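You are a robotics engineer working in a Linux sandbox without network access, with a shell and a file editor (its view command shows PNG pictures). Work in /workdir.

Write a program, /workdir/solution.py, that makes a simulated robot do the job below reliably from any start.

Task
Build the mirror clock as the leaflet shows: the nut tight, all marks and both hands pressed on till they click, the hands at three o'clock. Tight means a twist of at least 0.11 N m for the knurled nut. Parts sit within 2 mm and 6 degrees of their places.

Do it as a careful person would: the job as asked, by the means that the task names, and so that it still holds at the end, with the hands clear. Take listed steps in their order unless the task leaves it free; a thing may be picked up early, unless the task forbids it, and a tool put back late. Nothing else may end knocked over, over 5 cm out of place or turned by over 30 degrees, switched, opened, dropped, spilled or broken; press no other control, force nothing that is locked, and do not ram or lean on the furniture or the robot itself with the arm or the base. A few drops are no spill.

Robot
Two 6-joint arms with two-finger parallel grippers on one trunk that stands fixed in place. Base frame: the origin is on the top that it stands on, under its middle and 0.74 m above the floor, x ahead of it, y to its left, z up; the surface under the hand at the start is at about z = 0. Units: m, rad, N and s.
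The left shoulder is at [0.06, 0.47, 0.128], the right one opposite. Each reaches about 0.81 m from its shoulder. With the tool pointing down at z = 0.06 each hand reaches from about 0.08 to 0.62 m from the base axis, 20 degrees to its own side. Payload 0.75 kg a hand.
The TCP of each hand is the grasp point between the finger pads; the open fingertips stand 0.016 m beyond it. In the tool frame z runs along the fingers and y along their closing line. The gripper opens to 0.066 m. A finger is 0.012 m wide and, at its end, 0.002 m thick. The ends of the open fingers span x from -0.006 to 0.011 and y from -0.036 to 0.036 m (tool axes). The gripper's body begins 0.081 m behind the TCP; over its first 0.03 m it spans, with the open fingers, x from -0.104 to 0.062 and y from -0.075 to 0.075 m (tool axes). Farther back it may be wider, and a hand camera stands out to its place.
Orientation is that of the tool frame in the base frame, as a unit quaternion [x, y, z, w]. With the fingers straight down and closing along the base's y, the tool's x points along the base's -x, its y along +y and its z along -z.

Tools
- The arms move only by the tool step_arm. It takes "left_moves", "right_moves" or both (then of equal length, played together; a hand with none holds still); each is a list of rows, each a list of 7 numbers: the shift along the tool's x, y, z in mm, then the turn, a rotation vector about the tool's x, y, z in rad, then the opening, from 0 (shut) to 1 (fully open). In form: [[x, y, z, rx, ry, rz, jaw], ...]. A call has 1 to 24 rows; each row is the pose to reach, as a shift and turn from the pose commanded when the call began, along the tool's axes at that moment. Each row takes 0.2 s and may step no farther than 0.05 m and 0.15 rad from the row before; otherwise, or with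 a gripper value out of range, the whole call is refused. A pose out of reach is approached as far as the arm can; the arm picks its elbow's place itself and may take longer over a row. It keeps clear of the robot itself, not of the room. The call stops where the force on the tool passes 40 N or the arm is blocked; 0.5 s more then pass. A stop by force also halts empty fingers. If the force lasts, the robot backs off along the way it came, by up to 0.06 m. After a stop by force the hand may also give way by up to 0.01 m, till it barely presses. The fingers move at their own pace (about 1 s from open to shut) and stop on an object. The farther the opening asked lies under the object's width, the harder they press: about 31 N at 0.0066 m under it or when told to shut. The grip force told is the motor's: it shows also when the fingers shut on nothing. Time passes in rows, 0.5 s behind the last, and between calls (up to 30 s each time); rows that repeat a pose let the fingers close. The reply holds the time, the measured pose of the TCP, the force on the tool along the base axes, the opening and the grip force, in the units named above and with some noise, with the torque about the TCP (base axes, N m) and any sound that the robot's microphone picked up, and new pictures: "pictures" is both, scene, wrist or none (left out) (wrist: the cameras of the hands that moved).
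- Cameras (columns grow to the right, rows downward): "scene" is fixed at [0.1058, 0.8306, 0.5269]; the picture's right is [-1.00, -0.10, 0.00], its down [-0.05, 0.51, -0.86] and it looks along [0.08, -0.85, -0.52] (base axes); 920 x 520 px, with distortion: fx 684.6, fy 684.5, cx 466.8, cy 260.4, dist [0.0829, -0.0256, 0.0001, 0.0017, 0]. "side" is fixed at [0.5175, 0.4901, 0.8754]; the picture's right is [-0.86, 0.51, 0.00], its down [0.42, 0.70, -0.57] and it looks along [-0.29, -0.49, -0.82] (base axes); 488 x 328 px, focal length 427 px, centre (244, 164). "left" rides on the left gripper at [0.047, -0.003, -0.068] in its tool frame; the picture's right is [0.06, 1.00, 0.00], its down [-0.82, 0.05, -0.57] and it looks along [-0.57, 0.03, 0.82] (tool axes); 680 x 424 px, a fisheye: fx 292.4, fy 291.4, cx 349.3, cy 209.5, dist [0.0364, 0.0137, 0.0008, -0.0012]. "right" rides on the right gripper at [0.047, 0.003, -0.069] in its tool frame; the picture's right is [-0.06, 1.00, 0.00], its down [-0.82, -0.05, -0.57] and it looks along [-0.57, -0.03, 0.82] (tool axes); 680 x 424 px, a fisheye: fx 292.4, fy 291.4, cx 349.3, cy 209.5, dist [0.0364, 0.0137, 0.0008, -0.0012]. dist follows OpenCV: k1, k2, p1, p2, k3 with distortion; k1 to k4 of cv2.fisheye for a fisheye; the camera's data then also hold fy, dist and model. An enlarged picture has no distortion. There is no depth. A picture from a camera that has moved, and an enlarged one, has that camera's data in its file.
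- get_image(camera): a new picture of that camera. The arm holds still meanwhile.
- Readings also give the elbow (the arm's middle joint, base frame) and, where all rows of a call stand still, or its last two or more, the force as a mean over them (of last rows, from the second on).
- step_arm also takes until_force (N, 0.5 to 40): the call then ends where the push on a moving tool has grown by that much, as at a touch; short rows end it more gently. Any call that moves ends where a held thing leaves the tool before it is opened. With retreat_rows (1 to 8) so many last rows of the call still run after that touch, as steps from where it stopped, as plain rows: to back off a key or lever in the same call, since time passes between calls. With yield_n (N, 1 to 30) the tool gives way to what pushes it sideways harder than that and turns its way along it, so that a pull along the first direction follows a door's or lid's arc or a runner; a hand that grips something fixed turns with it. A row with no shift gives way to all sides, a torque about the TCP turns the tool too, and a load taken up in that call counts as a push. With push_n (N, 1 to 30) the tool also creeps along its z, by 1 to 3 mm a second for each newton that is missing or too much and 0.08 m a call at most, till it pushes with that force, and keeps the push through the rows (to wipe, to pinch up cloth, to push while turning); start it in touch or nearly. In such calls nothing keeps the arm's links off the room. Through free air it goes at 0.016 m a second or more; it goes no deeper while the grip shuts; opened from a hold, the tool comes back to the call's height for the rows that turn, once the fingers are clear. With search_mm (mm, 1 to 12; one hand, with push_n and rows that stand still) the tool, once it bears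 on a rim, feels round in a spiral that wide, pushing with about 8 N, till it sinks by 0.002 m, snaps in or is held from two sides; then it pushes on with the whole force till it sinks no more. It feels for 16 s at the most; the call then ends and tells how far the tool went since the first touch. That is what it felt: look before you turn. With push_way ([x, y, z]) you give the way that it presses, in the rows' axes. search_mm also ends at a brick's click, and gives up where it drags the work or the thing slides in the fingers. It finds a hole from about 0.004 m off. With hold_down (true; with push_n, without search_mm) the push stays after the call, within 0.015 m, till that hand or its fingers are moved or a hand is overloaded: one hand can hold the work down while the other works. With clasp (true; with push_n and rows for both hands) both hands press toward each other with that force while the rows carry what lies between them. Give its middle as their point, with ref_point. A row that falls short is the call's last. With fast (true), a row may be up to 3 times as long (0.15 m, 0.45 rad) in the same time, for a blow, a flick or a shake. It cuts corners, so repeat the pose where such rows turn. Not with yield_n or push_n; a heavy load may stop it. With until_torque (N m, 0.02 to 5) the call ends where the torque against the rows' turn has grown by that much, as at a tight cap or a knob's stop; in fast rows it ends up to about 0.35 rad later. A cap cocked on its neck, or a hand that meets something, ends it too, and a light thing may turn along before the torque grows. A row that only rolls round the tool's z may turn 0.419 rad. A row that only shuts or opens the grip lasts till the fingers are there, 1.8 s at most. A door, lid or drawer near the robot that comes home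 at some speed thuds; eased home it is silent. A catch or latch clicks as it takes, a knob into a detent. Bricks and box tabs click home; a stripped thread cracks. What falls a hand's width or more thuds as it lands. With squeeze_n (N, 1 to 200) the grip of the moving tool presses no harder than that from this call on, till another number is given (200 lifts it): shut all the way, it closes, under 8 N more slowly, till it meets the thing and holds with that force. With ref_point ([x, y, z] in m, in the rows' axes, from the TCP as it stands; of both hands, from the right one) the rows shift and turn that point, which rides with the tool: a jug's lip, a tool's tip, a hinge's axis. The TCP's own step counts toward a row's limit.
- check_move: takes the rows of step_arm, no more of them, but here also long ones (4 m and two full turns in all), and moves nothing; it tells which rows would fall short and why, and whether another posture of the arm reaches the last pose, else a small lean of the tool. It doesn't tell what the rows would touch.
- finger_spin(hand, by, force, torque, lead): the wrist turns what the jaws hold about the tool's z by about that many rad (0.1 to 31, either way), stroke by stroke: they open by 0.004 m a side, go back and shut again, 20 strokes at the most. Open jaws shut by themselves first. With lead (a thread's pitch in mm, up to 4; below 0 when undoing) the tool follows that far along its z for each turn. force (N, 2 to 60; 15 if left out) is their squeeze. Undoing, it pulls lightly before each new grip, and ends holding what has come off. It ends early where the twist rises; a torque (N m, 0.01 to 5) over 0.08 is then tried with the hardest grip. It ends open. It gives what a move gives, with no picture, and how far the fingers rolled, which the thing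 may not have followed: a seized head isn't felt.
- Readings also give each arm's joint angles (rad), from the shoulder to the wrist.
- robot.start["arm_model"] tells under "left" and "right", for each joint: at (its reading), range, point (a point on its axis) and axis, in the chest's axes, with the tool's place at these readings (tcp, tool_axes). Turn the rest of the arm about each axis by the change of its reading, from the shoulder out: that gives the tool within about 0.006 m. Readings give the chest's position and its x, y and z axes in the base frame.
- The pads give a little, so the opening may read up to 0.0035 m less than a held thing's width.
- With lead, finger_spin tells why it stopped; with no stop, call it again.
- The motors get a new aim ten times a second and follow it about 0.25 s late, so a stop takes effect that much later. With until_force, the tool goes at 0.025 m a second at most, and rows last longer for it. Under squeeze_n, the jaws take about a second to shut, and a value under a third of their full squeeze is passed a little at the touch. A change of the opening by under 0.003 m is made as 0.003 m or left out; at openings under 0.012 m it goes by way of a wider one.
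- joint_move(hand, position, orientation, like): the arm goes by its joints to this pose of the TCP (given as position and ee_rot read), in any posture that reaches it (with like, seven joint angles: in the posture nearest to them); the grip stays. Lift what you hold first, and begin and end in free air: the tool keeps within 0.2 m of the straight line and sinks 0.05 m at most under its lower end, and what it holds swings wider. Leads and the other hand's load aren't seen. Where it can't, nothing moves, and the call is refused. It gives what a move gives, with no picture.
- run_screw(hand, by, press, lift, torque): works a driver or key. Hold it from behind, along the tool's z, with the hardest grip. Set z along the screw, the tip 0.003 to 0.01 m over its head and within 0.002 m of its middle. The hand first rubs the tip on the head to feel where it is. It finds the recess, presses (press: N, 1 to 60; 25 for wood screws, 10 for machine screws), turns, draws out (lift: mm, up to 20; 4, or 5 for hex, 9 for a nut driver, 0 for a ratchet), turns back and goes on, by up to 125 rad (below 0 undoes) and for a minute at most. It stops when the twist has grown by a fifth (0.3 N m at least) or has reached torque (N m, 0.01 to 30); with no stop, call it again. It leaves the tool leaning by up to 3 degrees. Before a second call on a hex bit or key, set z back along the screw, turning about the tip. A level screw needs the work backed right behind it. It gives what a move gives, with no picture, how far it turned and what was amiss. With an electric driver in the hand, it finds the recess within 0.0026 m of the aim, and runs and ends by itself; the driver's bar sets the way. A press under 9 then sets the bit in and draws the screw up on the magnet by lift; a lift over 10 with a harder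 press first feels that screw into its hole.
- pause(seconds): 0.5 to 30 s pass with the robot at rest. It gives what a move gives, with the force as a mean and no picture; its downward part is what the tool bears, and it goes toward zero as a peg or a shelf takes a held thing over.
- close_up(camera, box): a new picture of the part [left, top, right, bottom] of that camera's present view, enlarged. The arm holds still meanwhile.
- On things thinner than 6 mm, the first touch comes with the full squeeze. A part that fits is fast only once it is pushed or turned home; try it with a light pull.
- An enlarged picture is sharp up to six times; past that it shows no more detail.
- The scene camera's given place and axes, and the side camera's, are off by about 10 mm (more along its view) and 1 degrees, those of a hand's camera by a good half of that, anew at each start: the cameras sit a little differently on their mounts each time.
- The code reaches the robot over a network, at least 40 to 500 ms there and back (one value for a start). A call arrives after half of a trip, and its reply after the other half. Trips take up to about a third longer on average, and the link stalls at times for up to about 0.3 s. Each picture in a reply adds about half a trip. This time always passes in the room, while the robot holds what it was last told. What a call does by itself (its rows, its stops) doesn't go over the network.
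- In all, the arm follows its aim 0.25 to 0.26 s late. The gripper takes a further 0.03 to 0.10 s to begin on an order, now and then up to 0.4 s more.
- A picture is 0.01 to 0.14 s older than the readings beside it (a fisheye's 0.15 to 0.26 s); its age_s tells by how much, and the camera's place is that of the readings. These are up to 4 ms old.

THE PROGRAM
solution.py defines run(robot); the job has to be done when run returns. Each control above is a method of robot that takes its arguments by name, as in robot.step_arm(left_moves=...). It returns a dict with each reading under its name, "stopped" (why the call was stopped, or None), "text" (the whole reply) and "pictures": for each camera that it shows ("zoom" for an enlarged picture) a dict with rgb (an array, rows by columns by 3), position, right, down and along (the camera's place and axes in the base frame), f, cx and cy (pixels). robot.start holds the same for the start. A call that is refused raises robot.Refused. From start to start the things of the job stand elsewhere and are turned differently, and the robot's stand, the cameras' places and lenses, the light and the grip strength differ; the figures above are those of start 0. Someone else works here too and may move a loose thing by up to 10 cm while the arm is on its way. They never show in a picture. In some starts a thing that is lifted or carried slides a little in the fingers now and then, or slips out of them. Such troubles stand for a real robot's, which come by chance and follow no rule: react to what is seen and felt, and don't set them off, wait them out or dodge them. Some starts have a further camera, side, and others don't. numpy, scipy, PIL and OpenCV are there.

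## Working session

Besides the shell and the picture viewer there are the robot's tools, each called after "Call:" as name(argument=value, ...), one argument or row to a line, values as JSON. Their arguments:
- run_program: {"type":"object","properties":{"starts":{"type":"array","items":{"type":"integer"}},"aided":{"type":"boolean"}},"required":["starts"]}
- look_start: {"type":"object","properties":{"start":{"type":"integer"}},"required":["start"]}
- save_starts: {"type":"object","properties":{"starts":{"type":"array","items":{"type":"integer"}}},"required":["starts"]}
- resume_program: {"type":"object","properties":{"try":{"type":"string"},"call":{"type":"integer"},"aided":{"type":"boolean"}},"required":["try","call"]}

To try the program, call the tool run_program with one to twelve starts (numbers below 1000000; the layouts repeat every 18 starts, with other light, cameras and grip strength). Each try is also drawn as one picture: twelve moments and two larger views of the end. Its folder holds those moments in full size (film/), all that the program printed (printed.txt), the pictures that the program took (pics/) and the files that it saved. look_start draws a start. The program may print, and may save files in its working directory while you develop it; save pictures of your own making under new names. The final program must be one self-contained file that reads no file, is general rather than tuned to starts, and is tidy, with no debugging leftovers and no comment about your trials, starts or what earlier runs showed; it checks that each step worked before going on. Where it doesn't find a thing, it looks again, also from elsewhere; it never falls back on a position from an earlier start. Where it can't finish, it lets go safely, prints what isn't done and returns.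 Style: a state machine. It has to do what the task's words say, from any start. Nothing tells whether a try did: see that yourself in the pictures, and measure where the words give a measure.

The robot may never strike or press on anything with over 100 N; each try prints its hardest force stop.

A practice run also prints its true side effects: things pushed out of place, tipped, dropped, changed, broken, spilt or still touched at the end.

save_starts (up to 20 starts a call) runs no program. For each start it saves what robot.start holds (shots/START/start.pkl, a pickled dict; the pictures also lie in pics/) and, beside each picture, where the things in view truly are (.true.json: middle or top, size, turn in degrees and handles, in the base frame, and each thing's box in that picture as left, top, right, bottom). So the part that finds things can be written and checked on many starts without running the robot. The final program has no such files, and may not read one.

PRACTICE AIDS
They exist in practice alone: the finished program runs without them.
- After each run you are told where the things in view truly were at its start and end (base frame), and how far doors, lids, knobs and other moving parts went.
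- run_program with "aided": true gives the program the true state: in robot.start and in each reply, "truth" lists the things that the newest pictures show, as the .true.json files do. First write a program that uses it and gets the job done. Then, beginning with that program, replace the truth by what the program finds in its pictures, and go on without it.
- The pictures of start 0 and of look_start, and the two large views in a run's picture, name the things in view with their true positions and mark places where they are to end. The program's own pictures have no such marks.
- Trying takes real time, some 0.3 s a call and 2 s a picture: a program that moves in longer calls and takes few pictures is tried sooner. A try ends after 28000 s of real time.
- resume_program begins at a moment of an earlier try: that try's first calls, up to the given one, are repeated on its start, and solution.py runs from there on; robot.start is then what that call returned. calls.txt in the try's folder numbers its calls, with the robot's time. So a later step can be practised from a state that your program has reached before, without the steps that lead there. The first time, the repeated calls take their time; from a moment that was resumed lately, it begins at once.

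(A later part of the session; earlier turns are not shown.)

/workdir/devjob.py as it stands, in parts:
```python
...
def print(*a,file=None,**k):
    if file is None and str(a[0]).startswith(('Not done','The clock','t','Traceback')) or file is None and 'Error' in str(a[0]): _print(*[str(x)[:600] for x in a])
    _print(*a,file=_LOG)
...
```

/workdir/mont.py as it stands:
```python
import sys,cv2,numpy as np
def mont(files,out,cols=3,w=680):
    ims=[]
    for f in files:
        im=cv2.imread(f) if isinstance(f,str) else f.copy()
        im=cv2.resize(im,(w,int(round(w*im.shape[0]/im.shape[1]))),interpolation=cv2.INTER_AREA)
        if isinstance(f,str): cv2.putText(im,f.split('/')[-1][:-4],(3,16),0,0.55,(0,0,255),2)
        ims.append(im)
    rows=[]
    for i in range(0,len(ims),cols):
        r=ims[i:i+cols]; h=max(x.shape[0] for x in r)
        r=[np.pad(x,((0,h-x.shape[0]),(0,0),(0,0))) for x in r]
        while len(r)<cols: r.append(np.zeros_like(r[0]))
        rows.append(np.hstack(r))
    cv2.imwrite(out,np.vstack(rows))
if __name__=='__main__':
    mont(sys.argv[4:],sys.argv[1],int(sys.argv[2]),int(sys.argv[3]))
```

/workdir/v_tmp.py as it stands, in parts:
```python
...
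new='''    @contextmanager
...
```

```bash
cd /workdir; cat runs/029_start119/printed.txt; wc -l runs/029_start119/calls.txt; ls runs/029_start119 runs/029_start119/film; ls runs/029_start119/pics/*.png | sed 's/.*\///; s/.png//' | tr '\n' ' '; sed -n '280,470p' runs/029_start119/calls.txt | cut -c1-40 | tr '\n' ';'
```

```text
Not done: yellow mark at 11, green mark at 2, green mark at 4, green mark at 8, green mark at 10, rosette, nut, hour hand, minute hand
650 runs/029_start119/calls.txt
runs/029_start119:
calls.txt
film
film.png
pics
printed.txt
solution.py

runs/029_start119/film:
00_0s.png
01_45s.png
02_71s.png
03_109s.png
04_156s.png
05_224s.png
06_283s.png
07_397s.png
08_546s.png
09_710s.png
10_794s.png
11_889s.png
000_left 000_right 000_scene 000_side 003_left 006_right 011_right 015_right 019_right 022_right 029_left 033_left 036_left 040_left 044_left 047_left 051_left 055_left 060_right 063_right 067_right 071_right 076_right 077_zoom 091_right 092_zoom 117_right 118_zoom 130_right 131_zoom 148_left 149_zoom 153_left 154_zoom 164_left 165_zoom 187_left 188_zoom 192_left 193_zoom 205_left 206_zoom 220_left 221_zoom 231_left 232_zoom 261_left 262_zoom 265_left 266_zoom 269_left 270_zoom 274_left 275_zoom 293_left 294_zoom 297_left 298_zoom 302_left 303_zoom 306_left 307_zoom 311_left 312_zoom 316_left 317_zoom 320_left 321_zoom 324_left 327_left 331_left 332_zoom 340_left 341_zoom 356_right 357_zoom 360_right 361_zoom 364_right 368_right 373_right 374_zoom 382_right 383_zoom 389_right 390_zoom 403_right 404_zoom 414_right 415_zoom 418_right 419_zoom 424_right 425_zoom 436_right 437_zoom 448_right 449_zoom 457_right 458_zoom 482_right 483_zoom 492_right 493_zoom 518_right 519_zoom 522_right 523_zoom 526_right 530_right 533_right 536_right 540_left 543_left 546_left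 549_left 554_right 555_zoom 558_right 559_zoom 562_right 565_right 568_right 571_right 575_left 579_left 582_left 585_left 589_right 590_zoom 593_right 594_zoom 597_right 600_right 603_right 606_right 612_left 615_left 618_left 621_left 625_right 626_zoom 629_right 630_zoom 633_right 637_right 640_right 643_right 647_left 650_left 653_left 656_left 660_right 661_zoom 665_right 666_zoom 669_right 672_right 675_right 678_right 682_left 685_left 688_left 691_left 695_right 696_zoom 700_right 701_zoom 280 378.1 s close_up;281 381.5 s step_arm;282 382.6 s pause;283 382.7 s get_image;284 383.0 s close_up;285 387.2 s step_arm;286 388.3 s pause;287 388.4 s get_image;288 391.4 s step_arm;289 392.6 s pause;290 392.7 s get_image;291 395.6 s step_arm;292 396.7 s pause;293 396.9 s get_image;294 397.1 s close_up;295 399.5 s step_arm;296 400.8 s step_arm;297 401.8 s step_arm;298 402.9 s step_arm;299 404.1 s step_arm;300 406.6 s step_arm;301 407.8 s pause;302 407.9 s get_image;303 408.2 s close_up;304 409.4 s step_arm;305 410.5 s step_arm;306 411.5 s step_arm;307 412.6 s step_arm;308 413.8 s step_arm;309 415.1 s step_arm;310 416.4 s step_arm;311 417.4 s step_arm;312 418.9 s step_arm;313 424.7 s step_arm;314 425.5 s step_arm;315 428.4 s step_arm;316 429.5 s pause;317 429.7 s get_image;318 429.9 s close_up;319 433.8 s step_arm;320 434.9 s pause;321 435.0 s get_image;322 435.3 s close_up;323 437.9 s step_arm;324 439.0 s pause;325 439.2 s get_image;326 442.6 s step_arm;327 443.7 s pause;328 443.9 s get_image;329 444.3 s check_move;330 444.5 s check_move;331 448.0 s step_arm;332 449.1 s pause;333 449.2 s get_image;334 449.5 s close_up;335 450.6 s check_move;336 450.7 s check_move;337 450.9 s check_move;338 456.5 s step_arm;339 462.1 s step_arm;340 464.1 s step_arm;341 465.3 s pause;342 465.4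 s get_image;343 465.6 s close_up;344 466.7 s check_move;345 472.3 s step_arm;346 474.7 s step_arm;347 475.8 s pause;348 475.9 s get_image;349 476.2 s close_up;350 476.5 s check_move;351 478.1 s step_arm;352 479.1 s step_arm;353 480.2 s step_arm;354 481.2 s step_arm;355 482.2 s step_arm;356 483.5 s step_arm;357 484.7 s step_arm;358 485.8 s step_arm;359 490.7 s step_arm;360 491.8 s pause;361 491.9 s get_image;362 492.3 s close_up;363 493.7 s step_arm;364 494.8 s step_arm;365 496.0 s step_arm;366 497.2 s step_arm;367 498.5 s step_arm;368 499.5 s step_arm;369 500.9 s step_arm;370 502.4 s step_arm;371 503.6 s pause;372 503.7 s get_image;373 503.9 s close_up;374 508.5 s step_arm;375 509.7 s pause;376 509.8 s get_image;377 510.0 s close_up;378 516.5 s step_arm;379 517.6 s step_arm;380 518.7 s pause;381 518.9 s get_image;382 519.1 s close_up;383 520.7 s step_arm;384 521.7 s step_arm;385 522.7 s step_arm;386 523.8 s step_arm;387 524.8 s step_arm;388 526.0 s step_arm;389 527.1 s step_arm;390 532.8 s step_arm;391 533.8 s step_arm;392 535.1 s pause;393 535.2 s get_image;394 535.6 s close_up;395 536.9 s step_arm;396 538.0 s step_arm;397 539.2 s step_arm;398 540.4 s step_arm;399 541.8 s step_arm;400 542.8 s step_arm;401 544.0 s step_arm;402 546.4 s step_arm;403 547.5 s pause;404 547.6 s get_image;405 547.9 s close_up;406 550.5 s step_arm;407 551.5 s step_arm;408 552.6 s step_arm;409 553.6 s step_arm;410 554.9 s step_arm;411 556.4 s step_arm;412 557.5 s pause;413 557.6 s get_image;414 558.0 s close_up;415 559.2 s step_arm;416 560.3 s step_arm;417 561.4 s step_arm;418 562.4 s step_arm;419 563.6 s step_arm;420 564.9 s step_arm;421 566.1 s step_arm;422 567.3 s step_arm;423 568.4 s step_arm;424 569.6 s step_arm;425 570.5 s step_arm;426 571.5 s step_arm;427 572.5 s step_arm;428 573.6 s step_arm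;429 574.8 s step_arm;430 576.0 s step_arm;431 577.3 s step_arm;432 578.5 s step_arm;433 579.7 s step_arm;434 580.2 s check_move;435 583.7 s step_arm;436 584.8 s pause;437 584.9 s get_image;438 585.2 s close_up;439 587.8 s step_arm;440 588.9 s step_arm;441 589.9 s step_arm;442 591.0 s step_arm;443 592.0 s step_arm;444 593.0 s step_arm;445 596.0 s step_arm;446 597.1 s pause;447 597.2 s get_image;448 597.6 s close_up;449 598.9 s step_arm;450 599.9 s step_arm;451 600.9 s step_arm;452 602.0 s step_arm;453 603.2 s step_arm;454 604.4 s step_arm;455 605.7 s step_arm;456 606.9 s step_arm;457 608.2 s step_arm;458 609.2 s step_arm;459 610.5 s step_arm;460 611.3 s step_arm;461 612.5 s step_arm;462 613.5 s step_arm;463 614.6 s step_arm;464 615.8 s step_arm;465 617.1 s step_arm;466 618.3 s step_arm;467 619.5 s step_arm;468 620.8 s step_arm;469 621.8 s step_arm;470 625.8 s step_arm;
```

View /workdir/runs/029_start119/film.png

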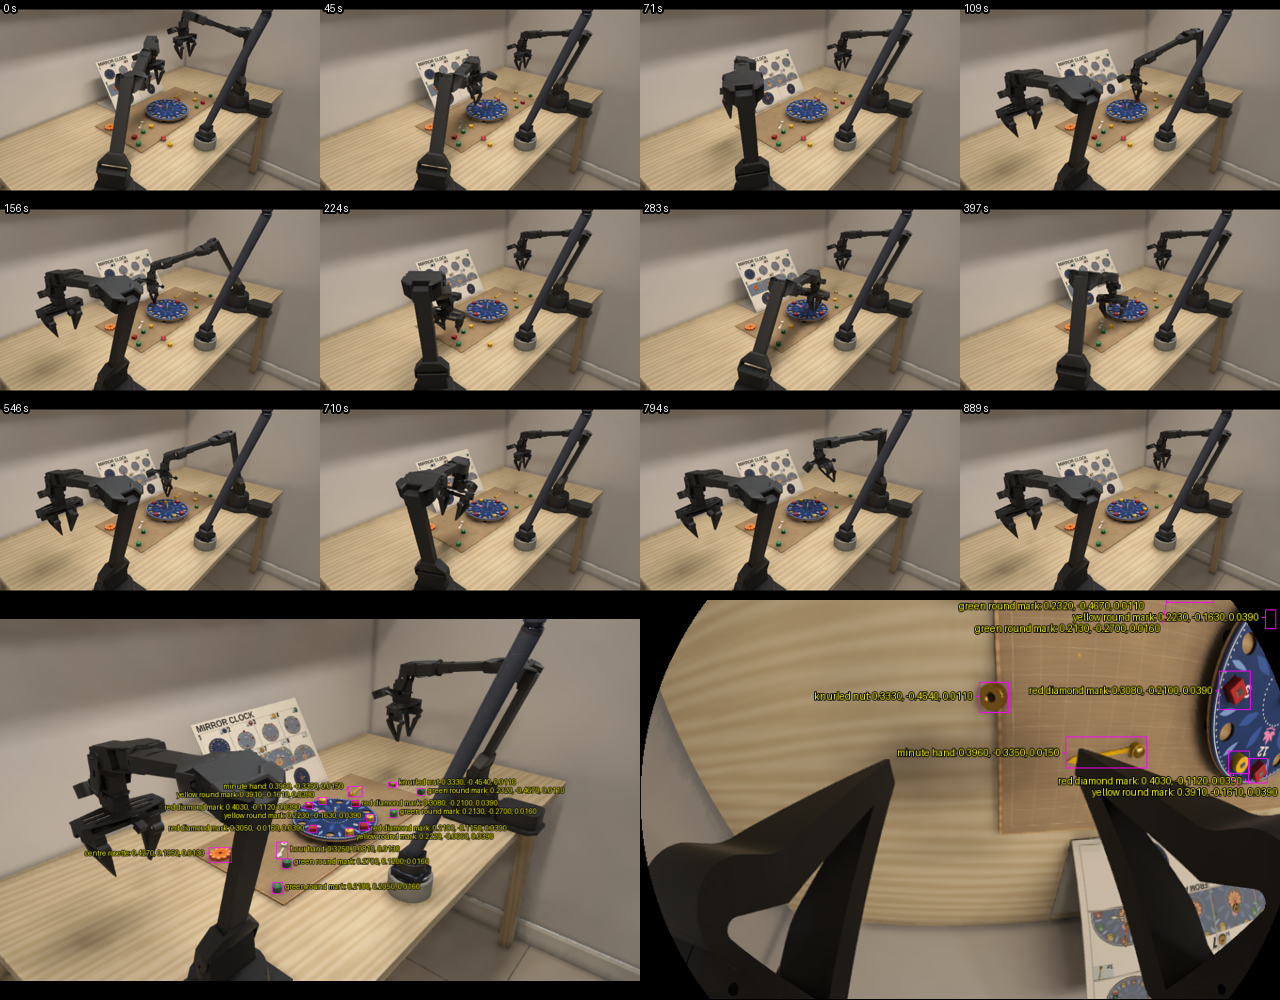

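```bash
cd /workdir && cmp solution.py my/final_029.py && echo same; ls runs/029_start119/film; cat runs/029_start119/printed.txt; sed -n 200,345p runs/029_start119/calls.txt | cut -c1-220
```

```text
same
00_0s.png
01_45s.png
02_71s.png
03_109s.png
04_156s.png
05_224s.png
06_283s.png
07_397s.png
08_546s.png
09_710s.png
10_794s.png
11_889s.png
Not done: yellow mark at 11, green mark at 2, green mark at 4, green mark at 8, green mark at 10, rosette, nut, hour hand, minute hand
200 269.3 s get_image
201 269.7 s close_up
202 270.9 s step_arm
203 271.9 s step_arm
204 273.1 s step_arm
205 274.4 s step_arm
206 275.8 s step_arm
207 277.0 s step_arm
208 278.3 s step_arm
209 279.4 s step_arm
210 280.8 s step_arm
211 281.7 s step_arm
212 282.7 s step_arm
213 283.7 s step_arm
214 284.8 s step_arm
215 285.8 s step_arm
216 286.8 s step_arm
217 288.1 s step_arm
218 289.3 s step_arm
219 290.6 s step_arm
220 291.8 s step_arm
221 293.1 s step_arm
222 294.3 s step_arm
223 295.6 s step_arm
224 296.8 s step_arm
225 298.4 s step_arm
226 299.9 s step_arm
227 301.0 s pause
228 301.1 s get_image
229 301.5 s close_up
230 305.1 s step_arm
231 306.3 s pause
232 306.4 s get_image
233 306.8 s close_up
234 312.1 s step_arm
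235 313.2 s pause
236 313.4 s get_image
237 313.7 s close_up
238 319.1 s step_arm
239 320.2 s pause
240 320.4 s get_image
241 320.7 s close_up
242 326.0 s step_arm
243 327.6 s step_arm
244 328.7 s step_arm
245 329.7 s step_arm
246 330.8 s step_arm
247 332.0 s step_arm
248 333.2 s step_arm
249 334.5 s step_arm
250 335.7 s step_arm
251 337.0 s step_arm
252 338.2 s step_arm
253 339.4 s step_arm
254 340.7 s step_arm
255 342.3 s step_arm
256 343.8 s step_arm
257 344.9 s pause
258 345.1 s get_image
259 345.5 s close_up
260 348.7 s step_arm
261 349.8 s pause
262 350.0 s get_image
263 350.3 s close_up
264 355.6 s step_arm
265 356.9 s pause
266 357.0 s get_image
267 357.4 s close_up
268 362.8 s step_arm
269 363.9 s pause
270 364.1 s get_image
271 364.5 s close_up
272 370.4 s step_arm
273 372.3 s step_arm
274 373.4 s pause
275 373.6 s get_image
276 373.8 s close_up
277 376.6 s step_arm
278 377.7 s pause
279 377.9 s get_image
280 378.1 s close_up
281 381.5 s step_arm
282 382.6 s pause
283 382.7 s get_image
284 383.0 s close_up
285 387.2 s step_arm
286 388.3 s pause
287 388.4 s get_image
288 391.4 s step_arm
289 392.6 s pause
290 392.7 s get_image
291 395.6 s step_arm
292 396.7 s pause
293 396.9 s get_image
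294 397.1 s close_up
295 399.5 s step_arm
296 400.8 s step_arm
297 401.8 s step_arm
298 402.9 s step_arm
299 404.1 s step_arm
300 406.6 s step_arm
301 407.8 s pause
302 407.9 s get_image
303 408.2 s close_up
304 409.4 s step_arm
305 410.5 s step_arm
306 411.5 s step_arm
307 412.6 s step_arm
308 413.8 s step_arm
309 415.1 s step_arm
310 416.4 s step_arm
311 417.4 s step_arm
312 418.9 s step_arm
313 424.7 s step_arm
314 425.5 s step_arm
315 428.4 s step_arm
316 429.5 s pause
317 429.7 s get_image
318 429.9 s close_up
319 433.8 s step_arm
320 434.9 s pause
321 435.0 s get_image
322 435.3 s close_up
323 437.9 s step_arm
324 439.0 s pause
325 439.2 s get_image
326 442.6 s step_arm
327 443.7 s pause
328 443.9 s get_image
329 444.3 s check_move
330 444.5 s check_move
331 448.0 s step_arm
332 449.1 s pause
333 449.2 s get_image
334 449.5 s close_up
335 450.6 s check_move
336 450.7 s check_move
337 450.9 s check_move
338 456.5 s step_arm
339 462.1 s step_arm
340 464.1 s step_arm
341 465.3 s pause
342 465.4 s get_image
343 465.6 s close_up
344 466.7 s check_move
345 472.3 s step_arm
```

```bash
cd /workdir && ls runs/029_start119/pics | grep png | tr '\n' ' '
```

```text
000_left.png 000_right.png 000_scene.png 000_side.png 003_left.png 006_right.png 011_right.png 015_right.png 019_right.png 022_right.png 029_left.png 033_left.png 036_left.png 040_left.png 044_left.png 047_left.png 051_left.png 055_left.png 060_right.png 063_right.png 067_right.png 071_right.png 076_right.png 077_zoom.png 091_right.png 092_zoom.png 117_right.png 118_zoom.png 130_right.png 131_zoom.png 148_left.png 149_zoom.png 153_left.png 154_zoom.png 164_left.png 165_zoom.png 187_left.png 188_zoom.png 192_left.png 193_zoom.png 205_left.png 206_zoom.png 220_left.png 221_zoom.png 231_left.png 232_zoom.png 261_left.png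 262_zoom.png 265_left.png 266_zoom.png 269_left.png 270_zoom.png 274_left.png 275_zoom.png 293_left.png 294_zoom.png 297_left.png 298_zoom.png 302_left.png 303_zoom.png 306_left.png 307_zoom.png 311_left.png 312_zoom.png 316_left.png 317_zoom.png 320_left.png 321_zoom.png 324_left.png 327_left.png 331_left.png 332_zoom.png 340_left.png 341_zoom.png 356_right.png 357_zoom.png 360_right.png 361_zoom.png 364_right.png 368_right.png 373_right.png 374_zoom.png 382_right.png 383_zoom.png 389_right.png 390_zoom.png 403_right.png 404_zoom.png 414_right.png 415_zoom.png 418_right.png 419_zoom.png 424_right.png 425_zoom.png 436_right.png 437_zoom.png 448_right.png 449_zoom.png 457_right.png 458_zoom.png 482_right.png 483_zoom.png 492_right.png 493_zoom.png 518_right.png 519_zoom.png 522_right.png 523_zoom.png 526_right.png 530_right.png 533_right.png 536_right.png 540_left.png 543_left.png 546_left.png 549_left.png 554_right.png 555_zoom.png 558_right.png 559_zoom.png 562_right.png 565_right.png 568_right.png 571_right.png 575_left.png 579_left.png 582_left.png 585_left.png 589_right.png 590_zoom.png 593_right.png 594_zoom.png 597_right.png 600_right.png 603_right.png 606_right.png 612_left.png 615_left.png 618_left.png 621_left.png 625_right.png 626_zoom.png 629_right.png 630_zoom.png 633_right.png 637_right.png 640_right.png 643_right.png 647_left.png 650_left.png 653_left.png 656_left.png 660_right.png 661_zoom.png 665_right.png 666_zoom.png 669_right.png 672_right.png 675_right.png 678_right.png 682_left.png 685_left.png 688_left.png 691_left.png 695_right.png 696_zoom.png 700_right.png 701_zoom.png 
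```

```bash
cd /workdir && R=runs/029_start119 && python3 mont.py /tmp/m1.png 2 900 $R/film/05_224s.png $R/film/06_283s.png $R/film/07_397s.png $R/film/08_546s.png && python3 mont.py /tmp/m2.png 3 600 $R/pics/205_left.png $R/pics/220_left.png $R/pics/231_left.png $R/pics/261_left.png $R/pics/265_left.png $R/pics/274_left.png $R/pics/293_left.png $R/pics/297_left.png $R/pics/306_left.png $R/pics/311_left.png $R/pics/320_left.png $R/pics/324_left.png; for n in 205 220 231 261 265 274 293 297 306 311 320 324 331 340; do cat $R/pics/${n}_left.json | tr -d '\n ' | cut -c1-200; echo; done
```

```text
{"position":[0.1517,-0.0658,0.1177],"right":[0.7121,0.7021,0.0008],"down":[0.4107,-0.4174,0.8106],"along":[0.5695,-0.5769,-0.5855],"f":292.4,"cx":349.3,"cy":209.5,"fy":291.4,"dist":[0.0364,0.0137,0.00

{"position":[0.0977,0.162,0.1475],"right":[0.9631,0.2684,0.016],"down":[0.2079,-0.7811,0.5888],"along":[0.1707,-0.5637,-0.8081],"f":292.4,"cx":349.3,"cy":209.5,"fy":291.4,"dist":[0.0364,0.0137,0.0008,

{"position":[0.2052,-0.0115,0.1314],"right":[0.9641,0.2647,0.0228],"down":[0.1826,-0.7222,0.6673],"along":[0.193,-0.6392,-0.7445],"f":292.4,"cx":349.3,"cy":209.5,"fy":291.4,"dist":[0.0364,0.0137,0.000

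{"position":[0.198,0.0146,0.15],"right":[0.964,0.2653,0.0174],"down":[0.1689,-0.6621,0.7301],"along":[0.2052,-0.701,-0.6831],"f":292.4,"cx":349.3,"cy":209.5,"fy":291.4,"dist":[0.0364,0.0137,0.0008,-0.

{"position":[0.1359,-0.064,0.1583],"right":[-0.0113,0.9998,-0.0136],"down":[0.6717,0.0177,0.7406],"along":[0.7407,-0.0008,-0.6718],"f":292.4,"cx":349.3,"cy":209.5,"fy":291.4,"dist":[0.0364,0.0137,0.00

{"position":[0.2478,-0.0805,0.1781],"right":[-0.4872,-0.8732,-0.0012],"down":[-0.8078,0.4502,0.3805],"along":[-0.3317,0.1864,-0.9247],"f":292.4,"cx":349.3,"cy":209.5,"fy":291.4,"dist":[0.0364,0.0137,0

{"position":[0.1936,0.0093,0.1528],"right":[0.9651,0.2612,0.0159],"down":[0.1667,-0.6601,0.7324],"along":[0.2018,-0.7043,-0.6806],"f":292.4,"cx":349.3,"cy":209.5,"fy":291.4,"dist":[0.0364,0.0137,0.000

{"position":[0.2929,0.0085,0.137],"right":[0.7171,-0.6969,0.0043],"down":[-0.3832,-0.3892,0.8377],"along":[-0.5822,-0.6023,-0.5461],"f":292.4,"cx":349.3,"cy":209.5,"fy":291.4,"dist":[0.0364,0.0137,0.0

{"position":[0.2075,-0.101,0.1731],"right":[-0.9665,0.2562,-0.0185],"down":[0.2265,0.8841,0.4088],"along":[0.1211,0.3908,-0.9125],"f":292.4,"cx":349.3,"cy":209.5,"fy":291.4,"dist":[0.0364,0.0137,0.000

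{"position":[0.2594,-0.0158,0.154],"right":[0.7739,-0.6328,0.0258],"down":[-0.4984,-0.5833,0.6413],"along":[-0.3908,-0.5091,-0.7668],"f":292.4,"cx":349.3,"cy":209.5,"fy":291.4,"dist":[0.0364,0.0137,0.

{"position":[0.1131,-0.0403,0.1333],"right":[0.265,0.9641,-0.0157],"down":[0.5012,-0.1238,0.8564],"along":[0.8238,-0.2348,-0.5161],"f":292.4,"cx":349.3,"cy":209.5,"fy":291.4,"dist":[0.0364,0.0137,0.00

{"position":[0.2361,0.0122,0.2134],"right":[0.9697,-0.2434,0.0209],"down":[-0.1824,-0.6642,0.7249],"along":[-0.1626,-0.7068,-0.6884],"f":292.4,"cx":349.3,"cy":209.5,"fy":291.4,"dist":[0.0364,0.0137,0.

{"position":[0.2348,0.0987,0.1448],"right":[0.8615,0.5074,0.0178],"down":[0.4018,-0.7029,0.5868],"along":[0.3102,-0.4984,-0.8095],"f":292.4,"cx":349.3,"cy":209.5,"fy":291.4,"dist":[0.0364,0.0137,0.000

{"position":[0.1921,-0.023,0.1327],"right":[0.8984,0.4388,0.0213],"down":[0.3154,-0.6781,0.6638],"along":[0.3058,-0.5896,-0.7476],"f":292.4,"cx":349.3,"cy":209.5,"fy":291.4,"dist":[0.0364,0.0137,0.000
```

View /tmp/m1.png

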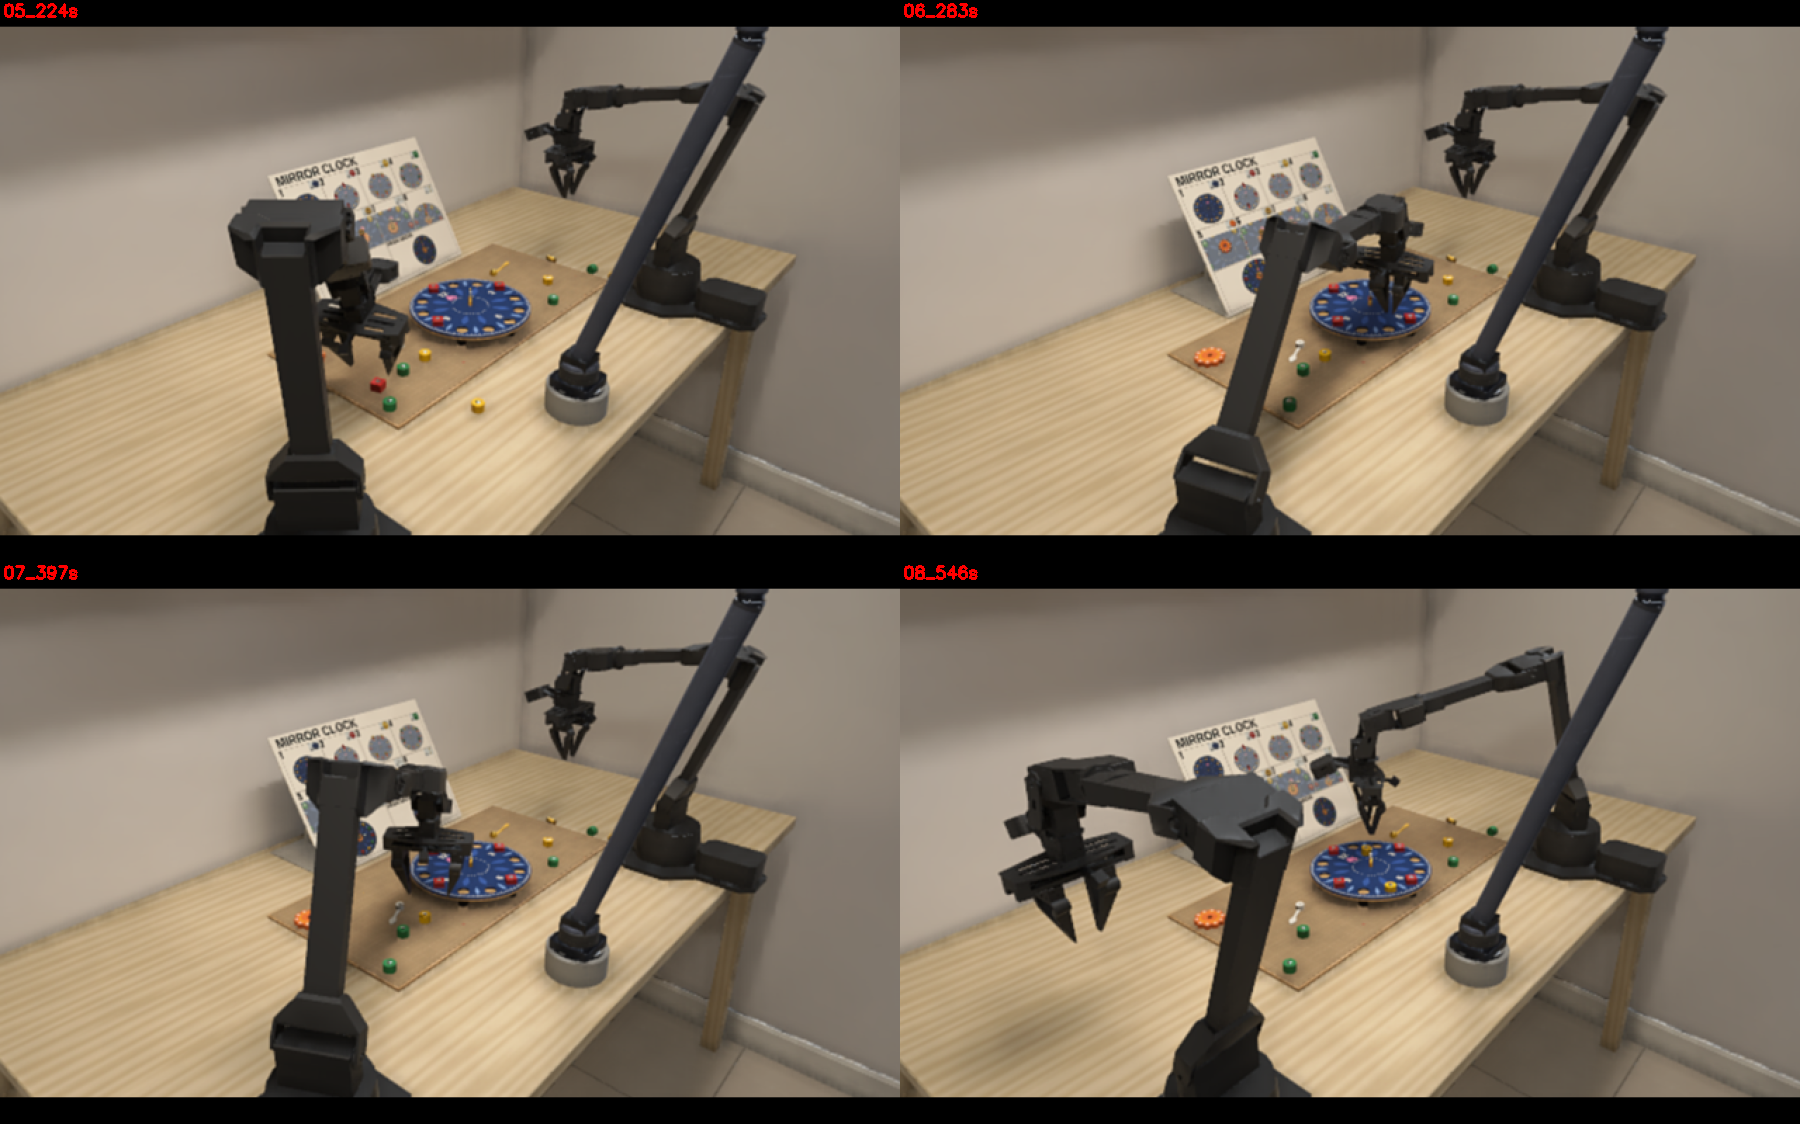

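View /tmp/m2.png

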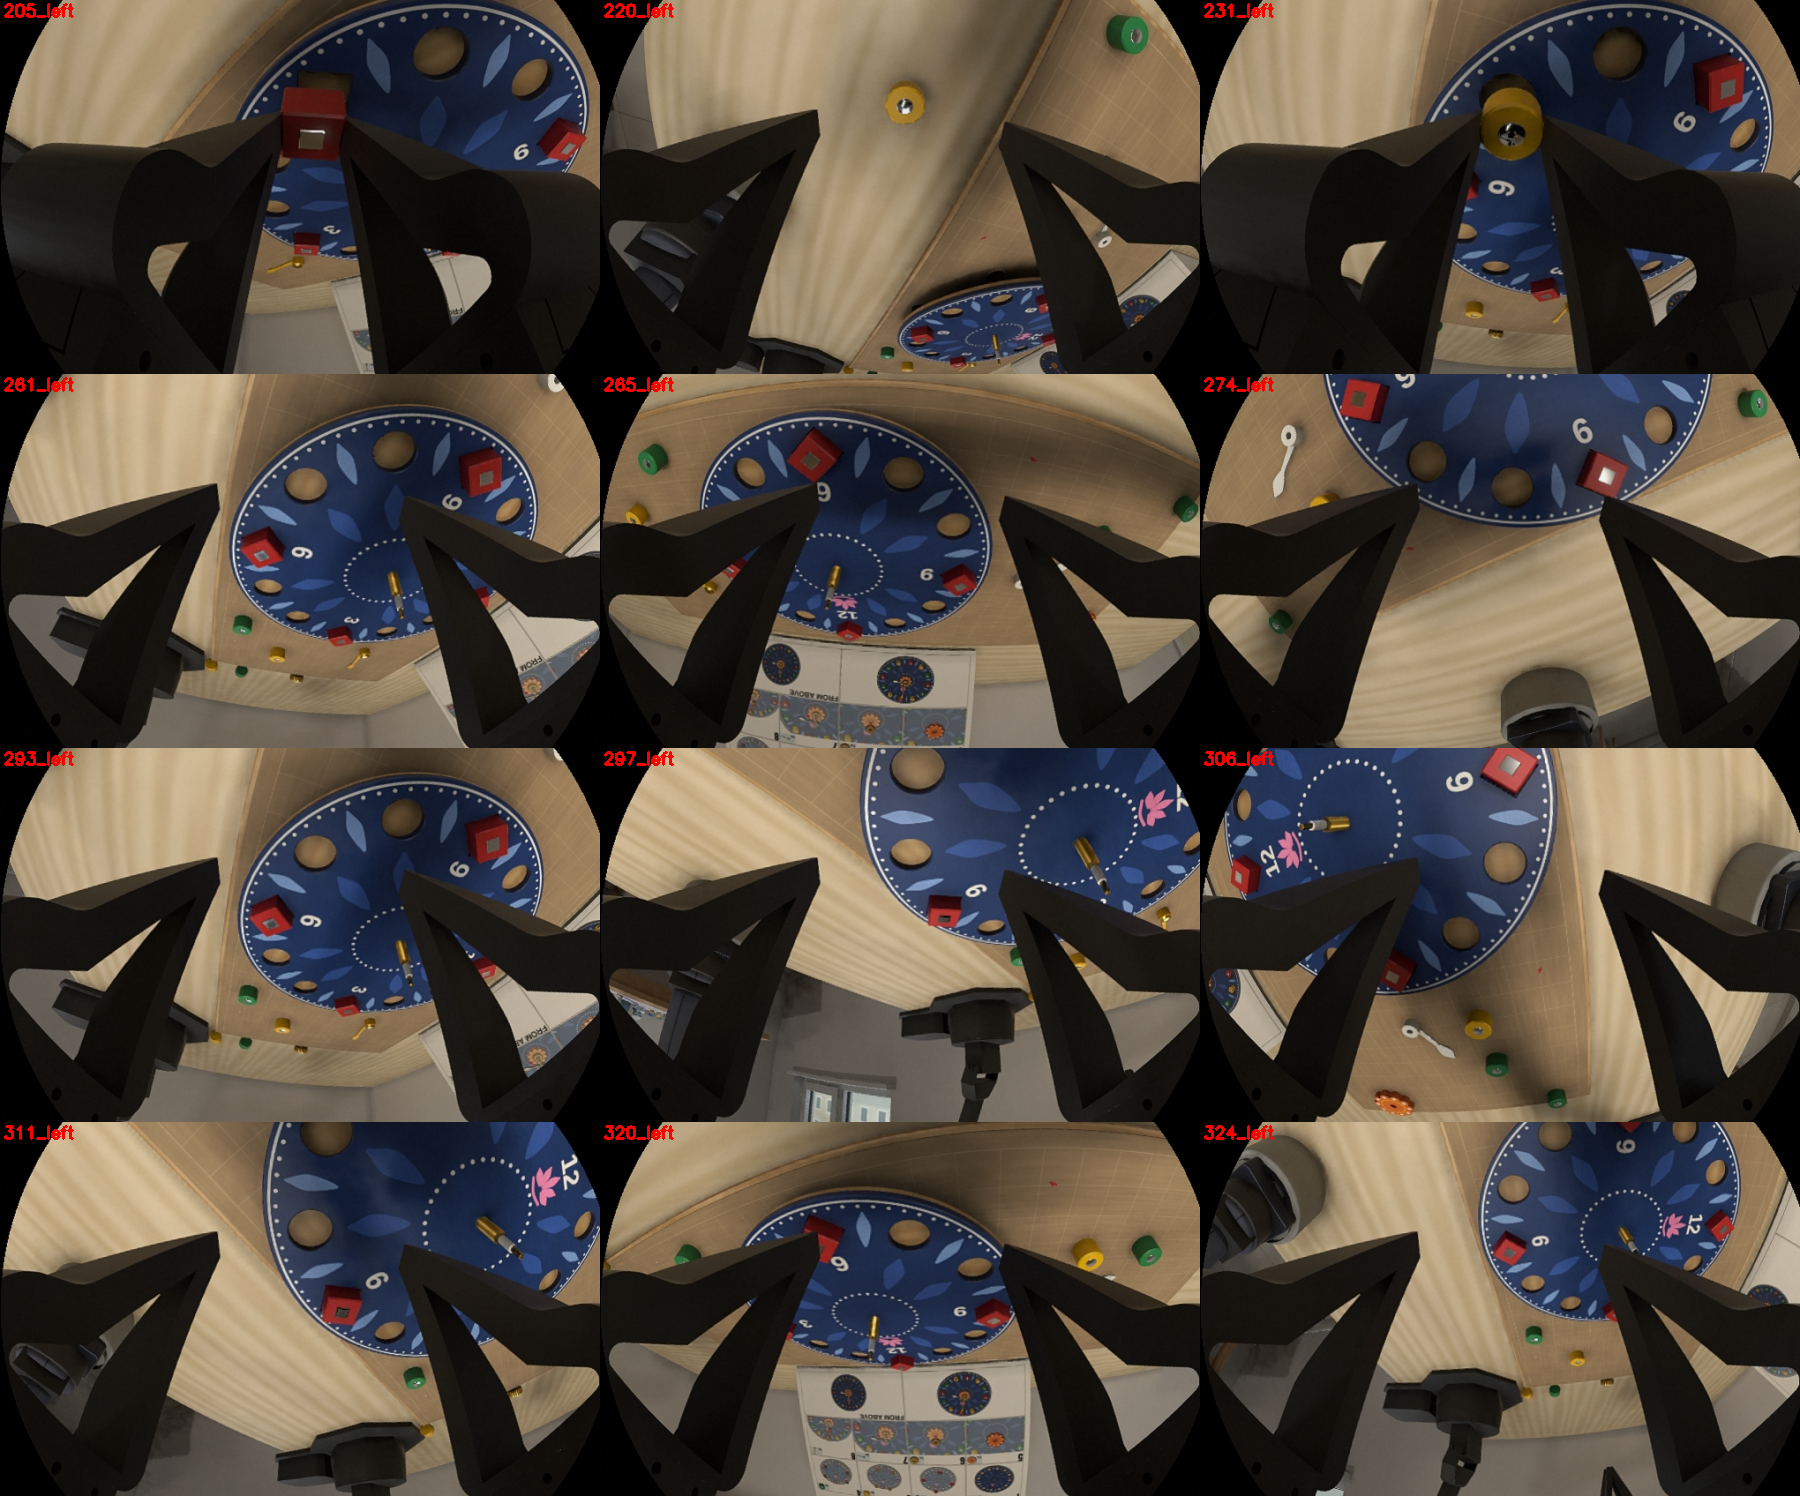

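```bash
cd /workdir && R=runs/029_start119 && python3 - <<'E'
from PIL import Image
R='runs/029_start119/'
a=Image.open(R+'film/06_283s.png'); print(a.size)
w,h=a.size
c=a.crop((int(w*.38),int(h*.3),int(w*.7),int(h*.75))).resize((900,720),Image.LANCZOS)
b=Image.open(R+'pics/232_zoom.png'); print(b.size)
d=Image.open(R+'pics/221_zoom.png')
o=Image.new('RGB',(1800,1300)); o.paste(c,(0,0)); o.paste(b.resize((900,int(900*b.size[1]/b.size[0]))),(900,0)); o.paste(d.resize((700,int(700*d.size[1]/d.size[0]))),(0,730)); o.save('/tmp/m3.png')
E
sed -n 186,228p $R/calls.txt | tr '\n' ';'; ls $R
```

```text
(640, 400)
(680, 680)
186 250.5 s step_arm;187 251.9 s step_arm;188 255.6 s step_arm;189 256.7 s pause;190 256.8 s get_image;191 257.1 s close_up;192 259.6 s step_arm;193 260.6 s step_arm;194 261.6 s step_arm;195 262.7 s step_arm;196 263.8 s step_arm;197 265.0 s step_arm;198 268.1 s step_arm;199 269.2 s pause;200 269.3 s get_image;201 269.7 s close_up;202 270.9 s step_arm;203 271.9 s step_arm;204 273.1 s step_arm;205 274.4 s step_arm;206 275.8 s step_arm;207 277.0 s step_arm;208 278.3 s step_arm;209 279.4 s step_arm;210 280.8 s step_arm;211 281.7 s step_arm;212 282.7 s step_arm;213 283.7 s step_arm;214 284.8 s step_arm;215 285.8 s step_arm;216 286.8 s step_arm;217 288.1 s step_arm;218 289.3 s step_arm;219 290.6 s step_arm;220 291.8 s step_arm;221 293.1 s step_arm;222 294.3 s step_arm;223 295.6 s step_arm;224 296.8 s step_arm;225 298.4 s step_arm;226 299.9 s step_arm;227 301.0 s pause;228 301.1 s get_image;calls.txt
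film
film.png
pics
printed.txt
solution.py
```

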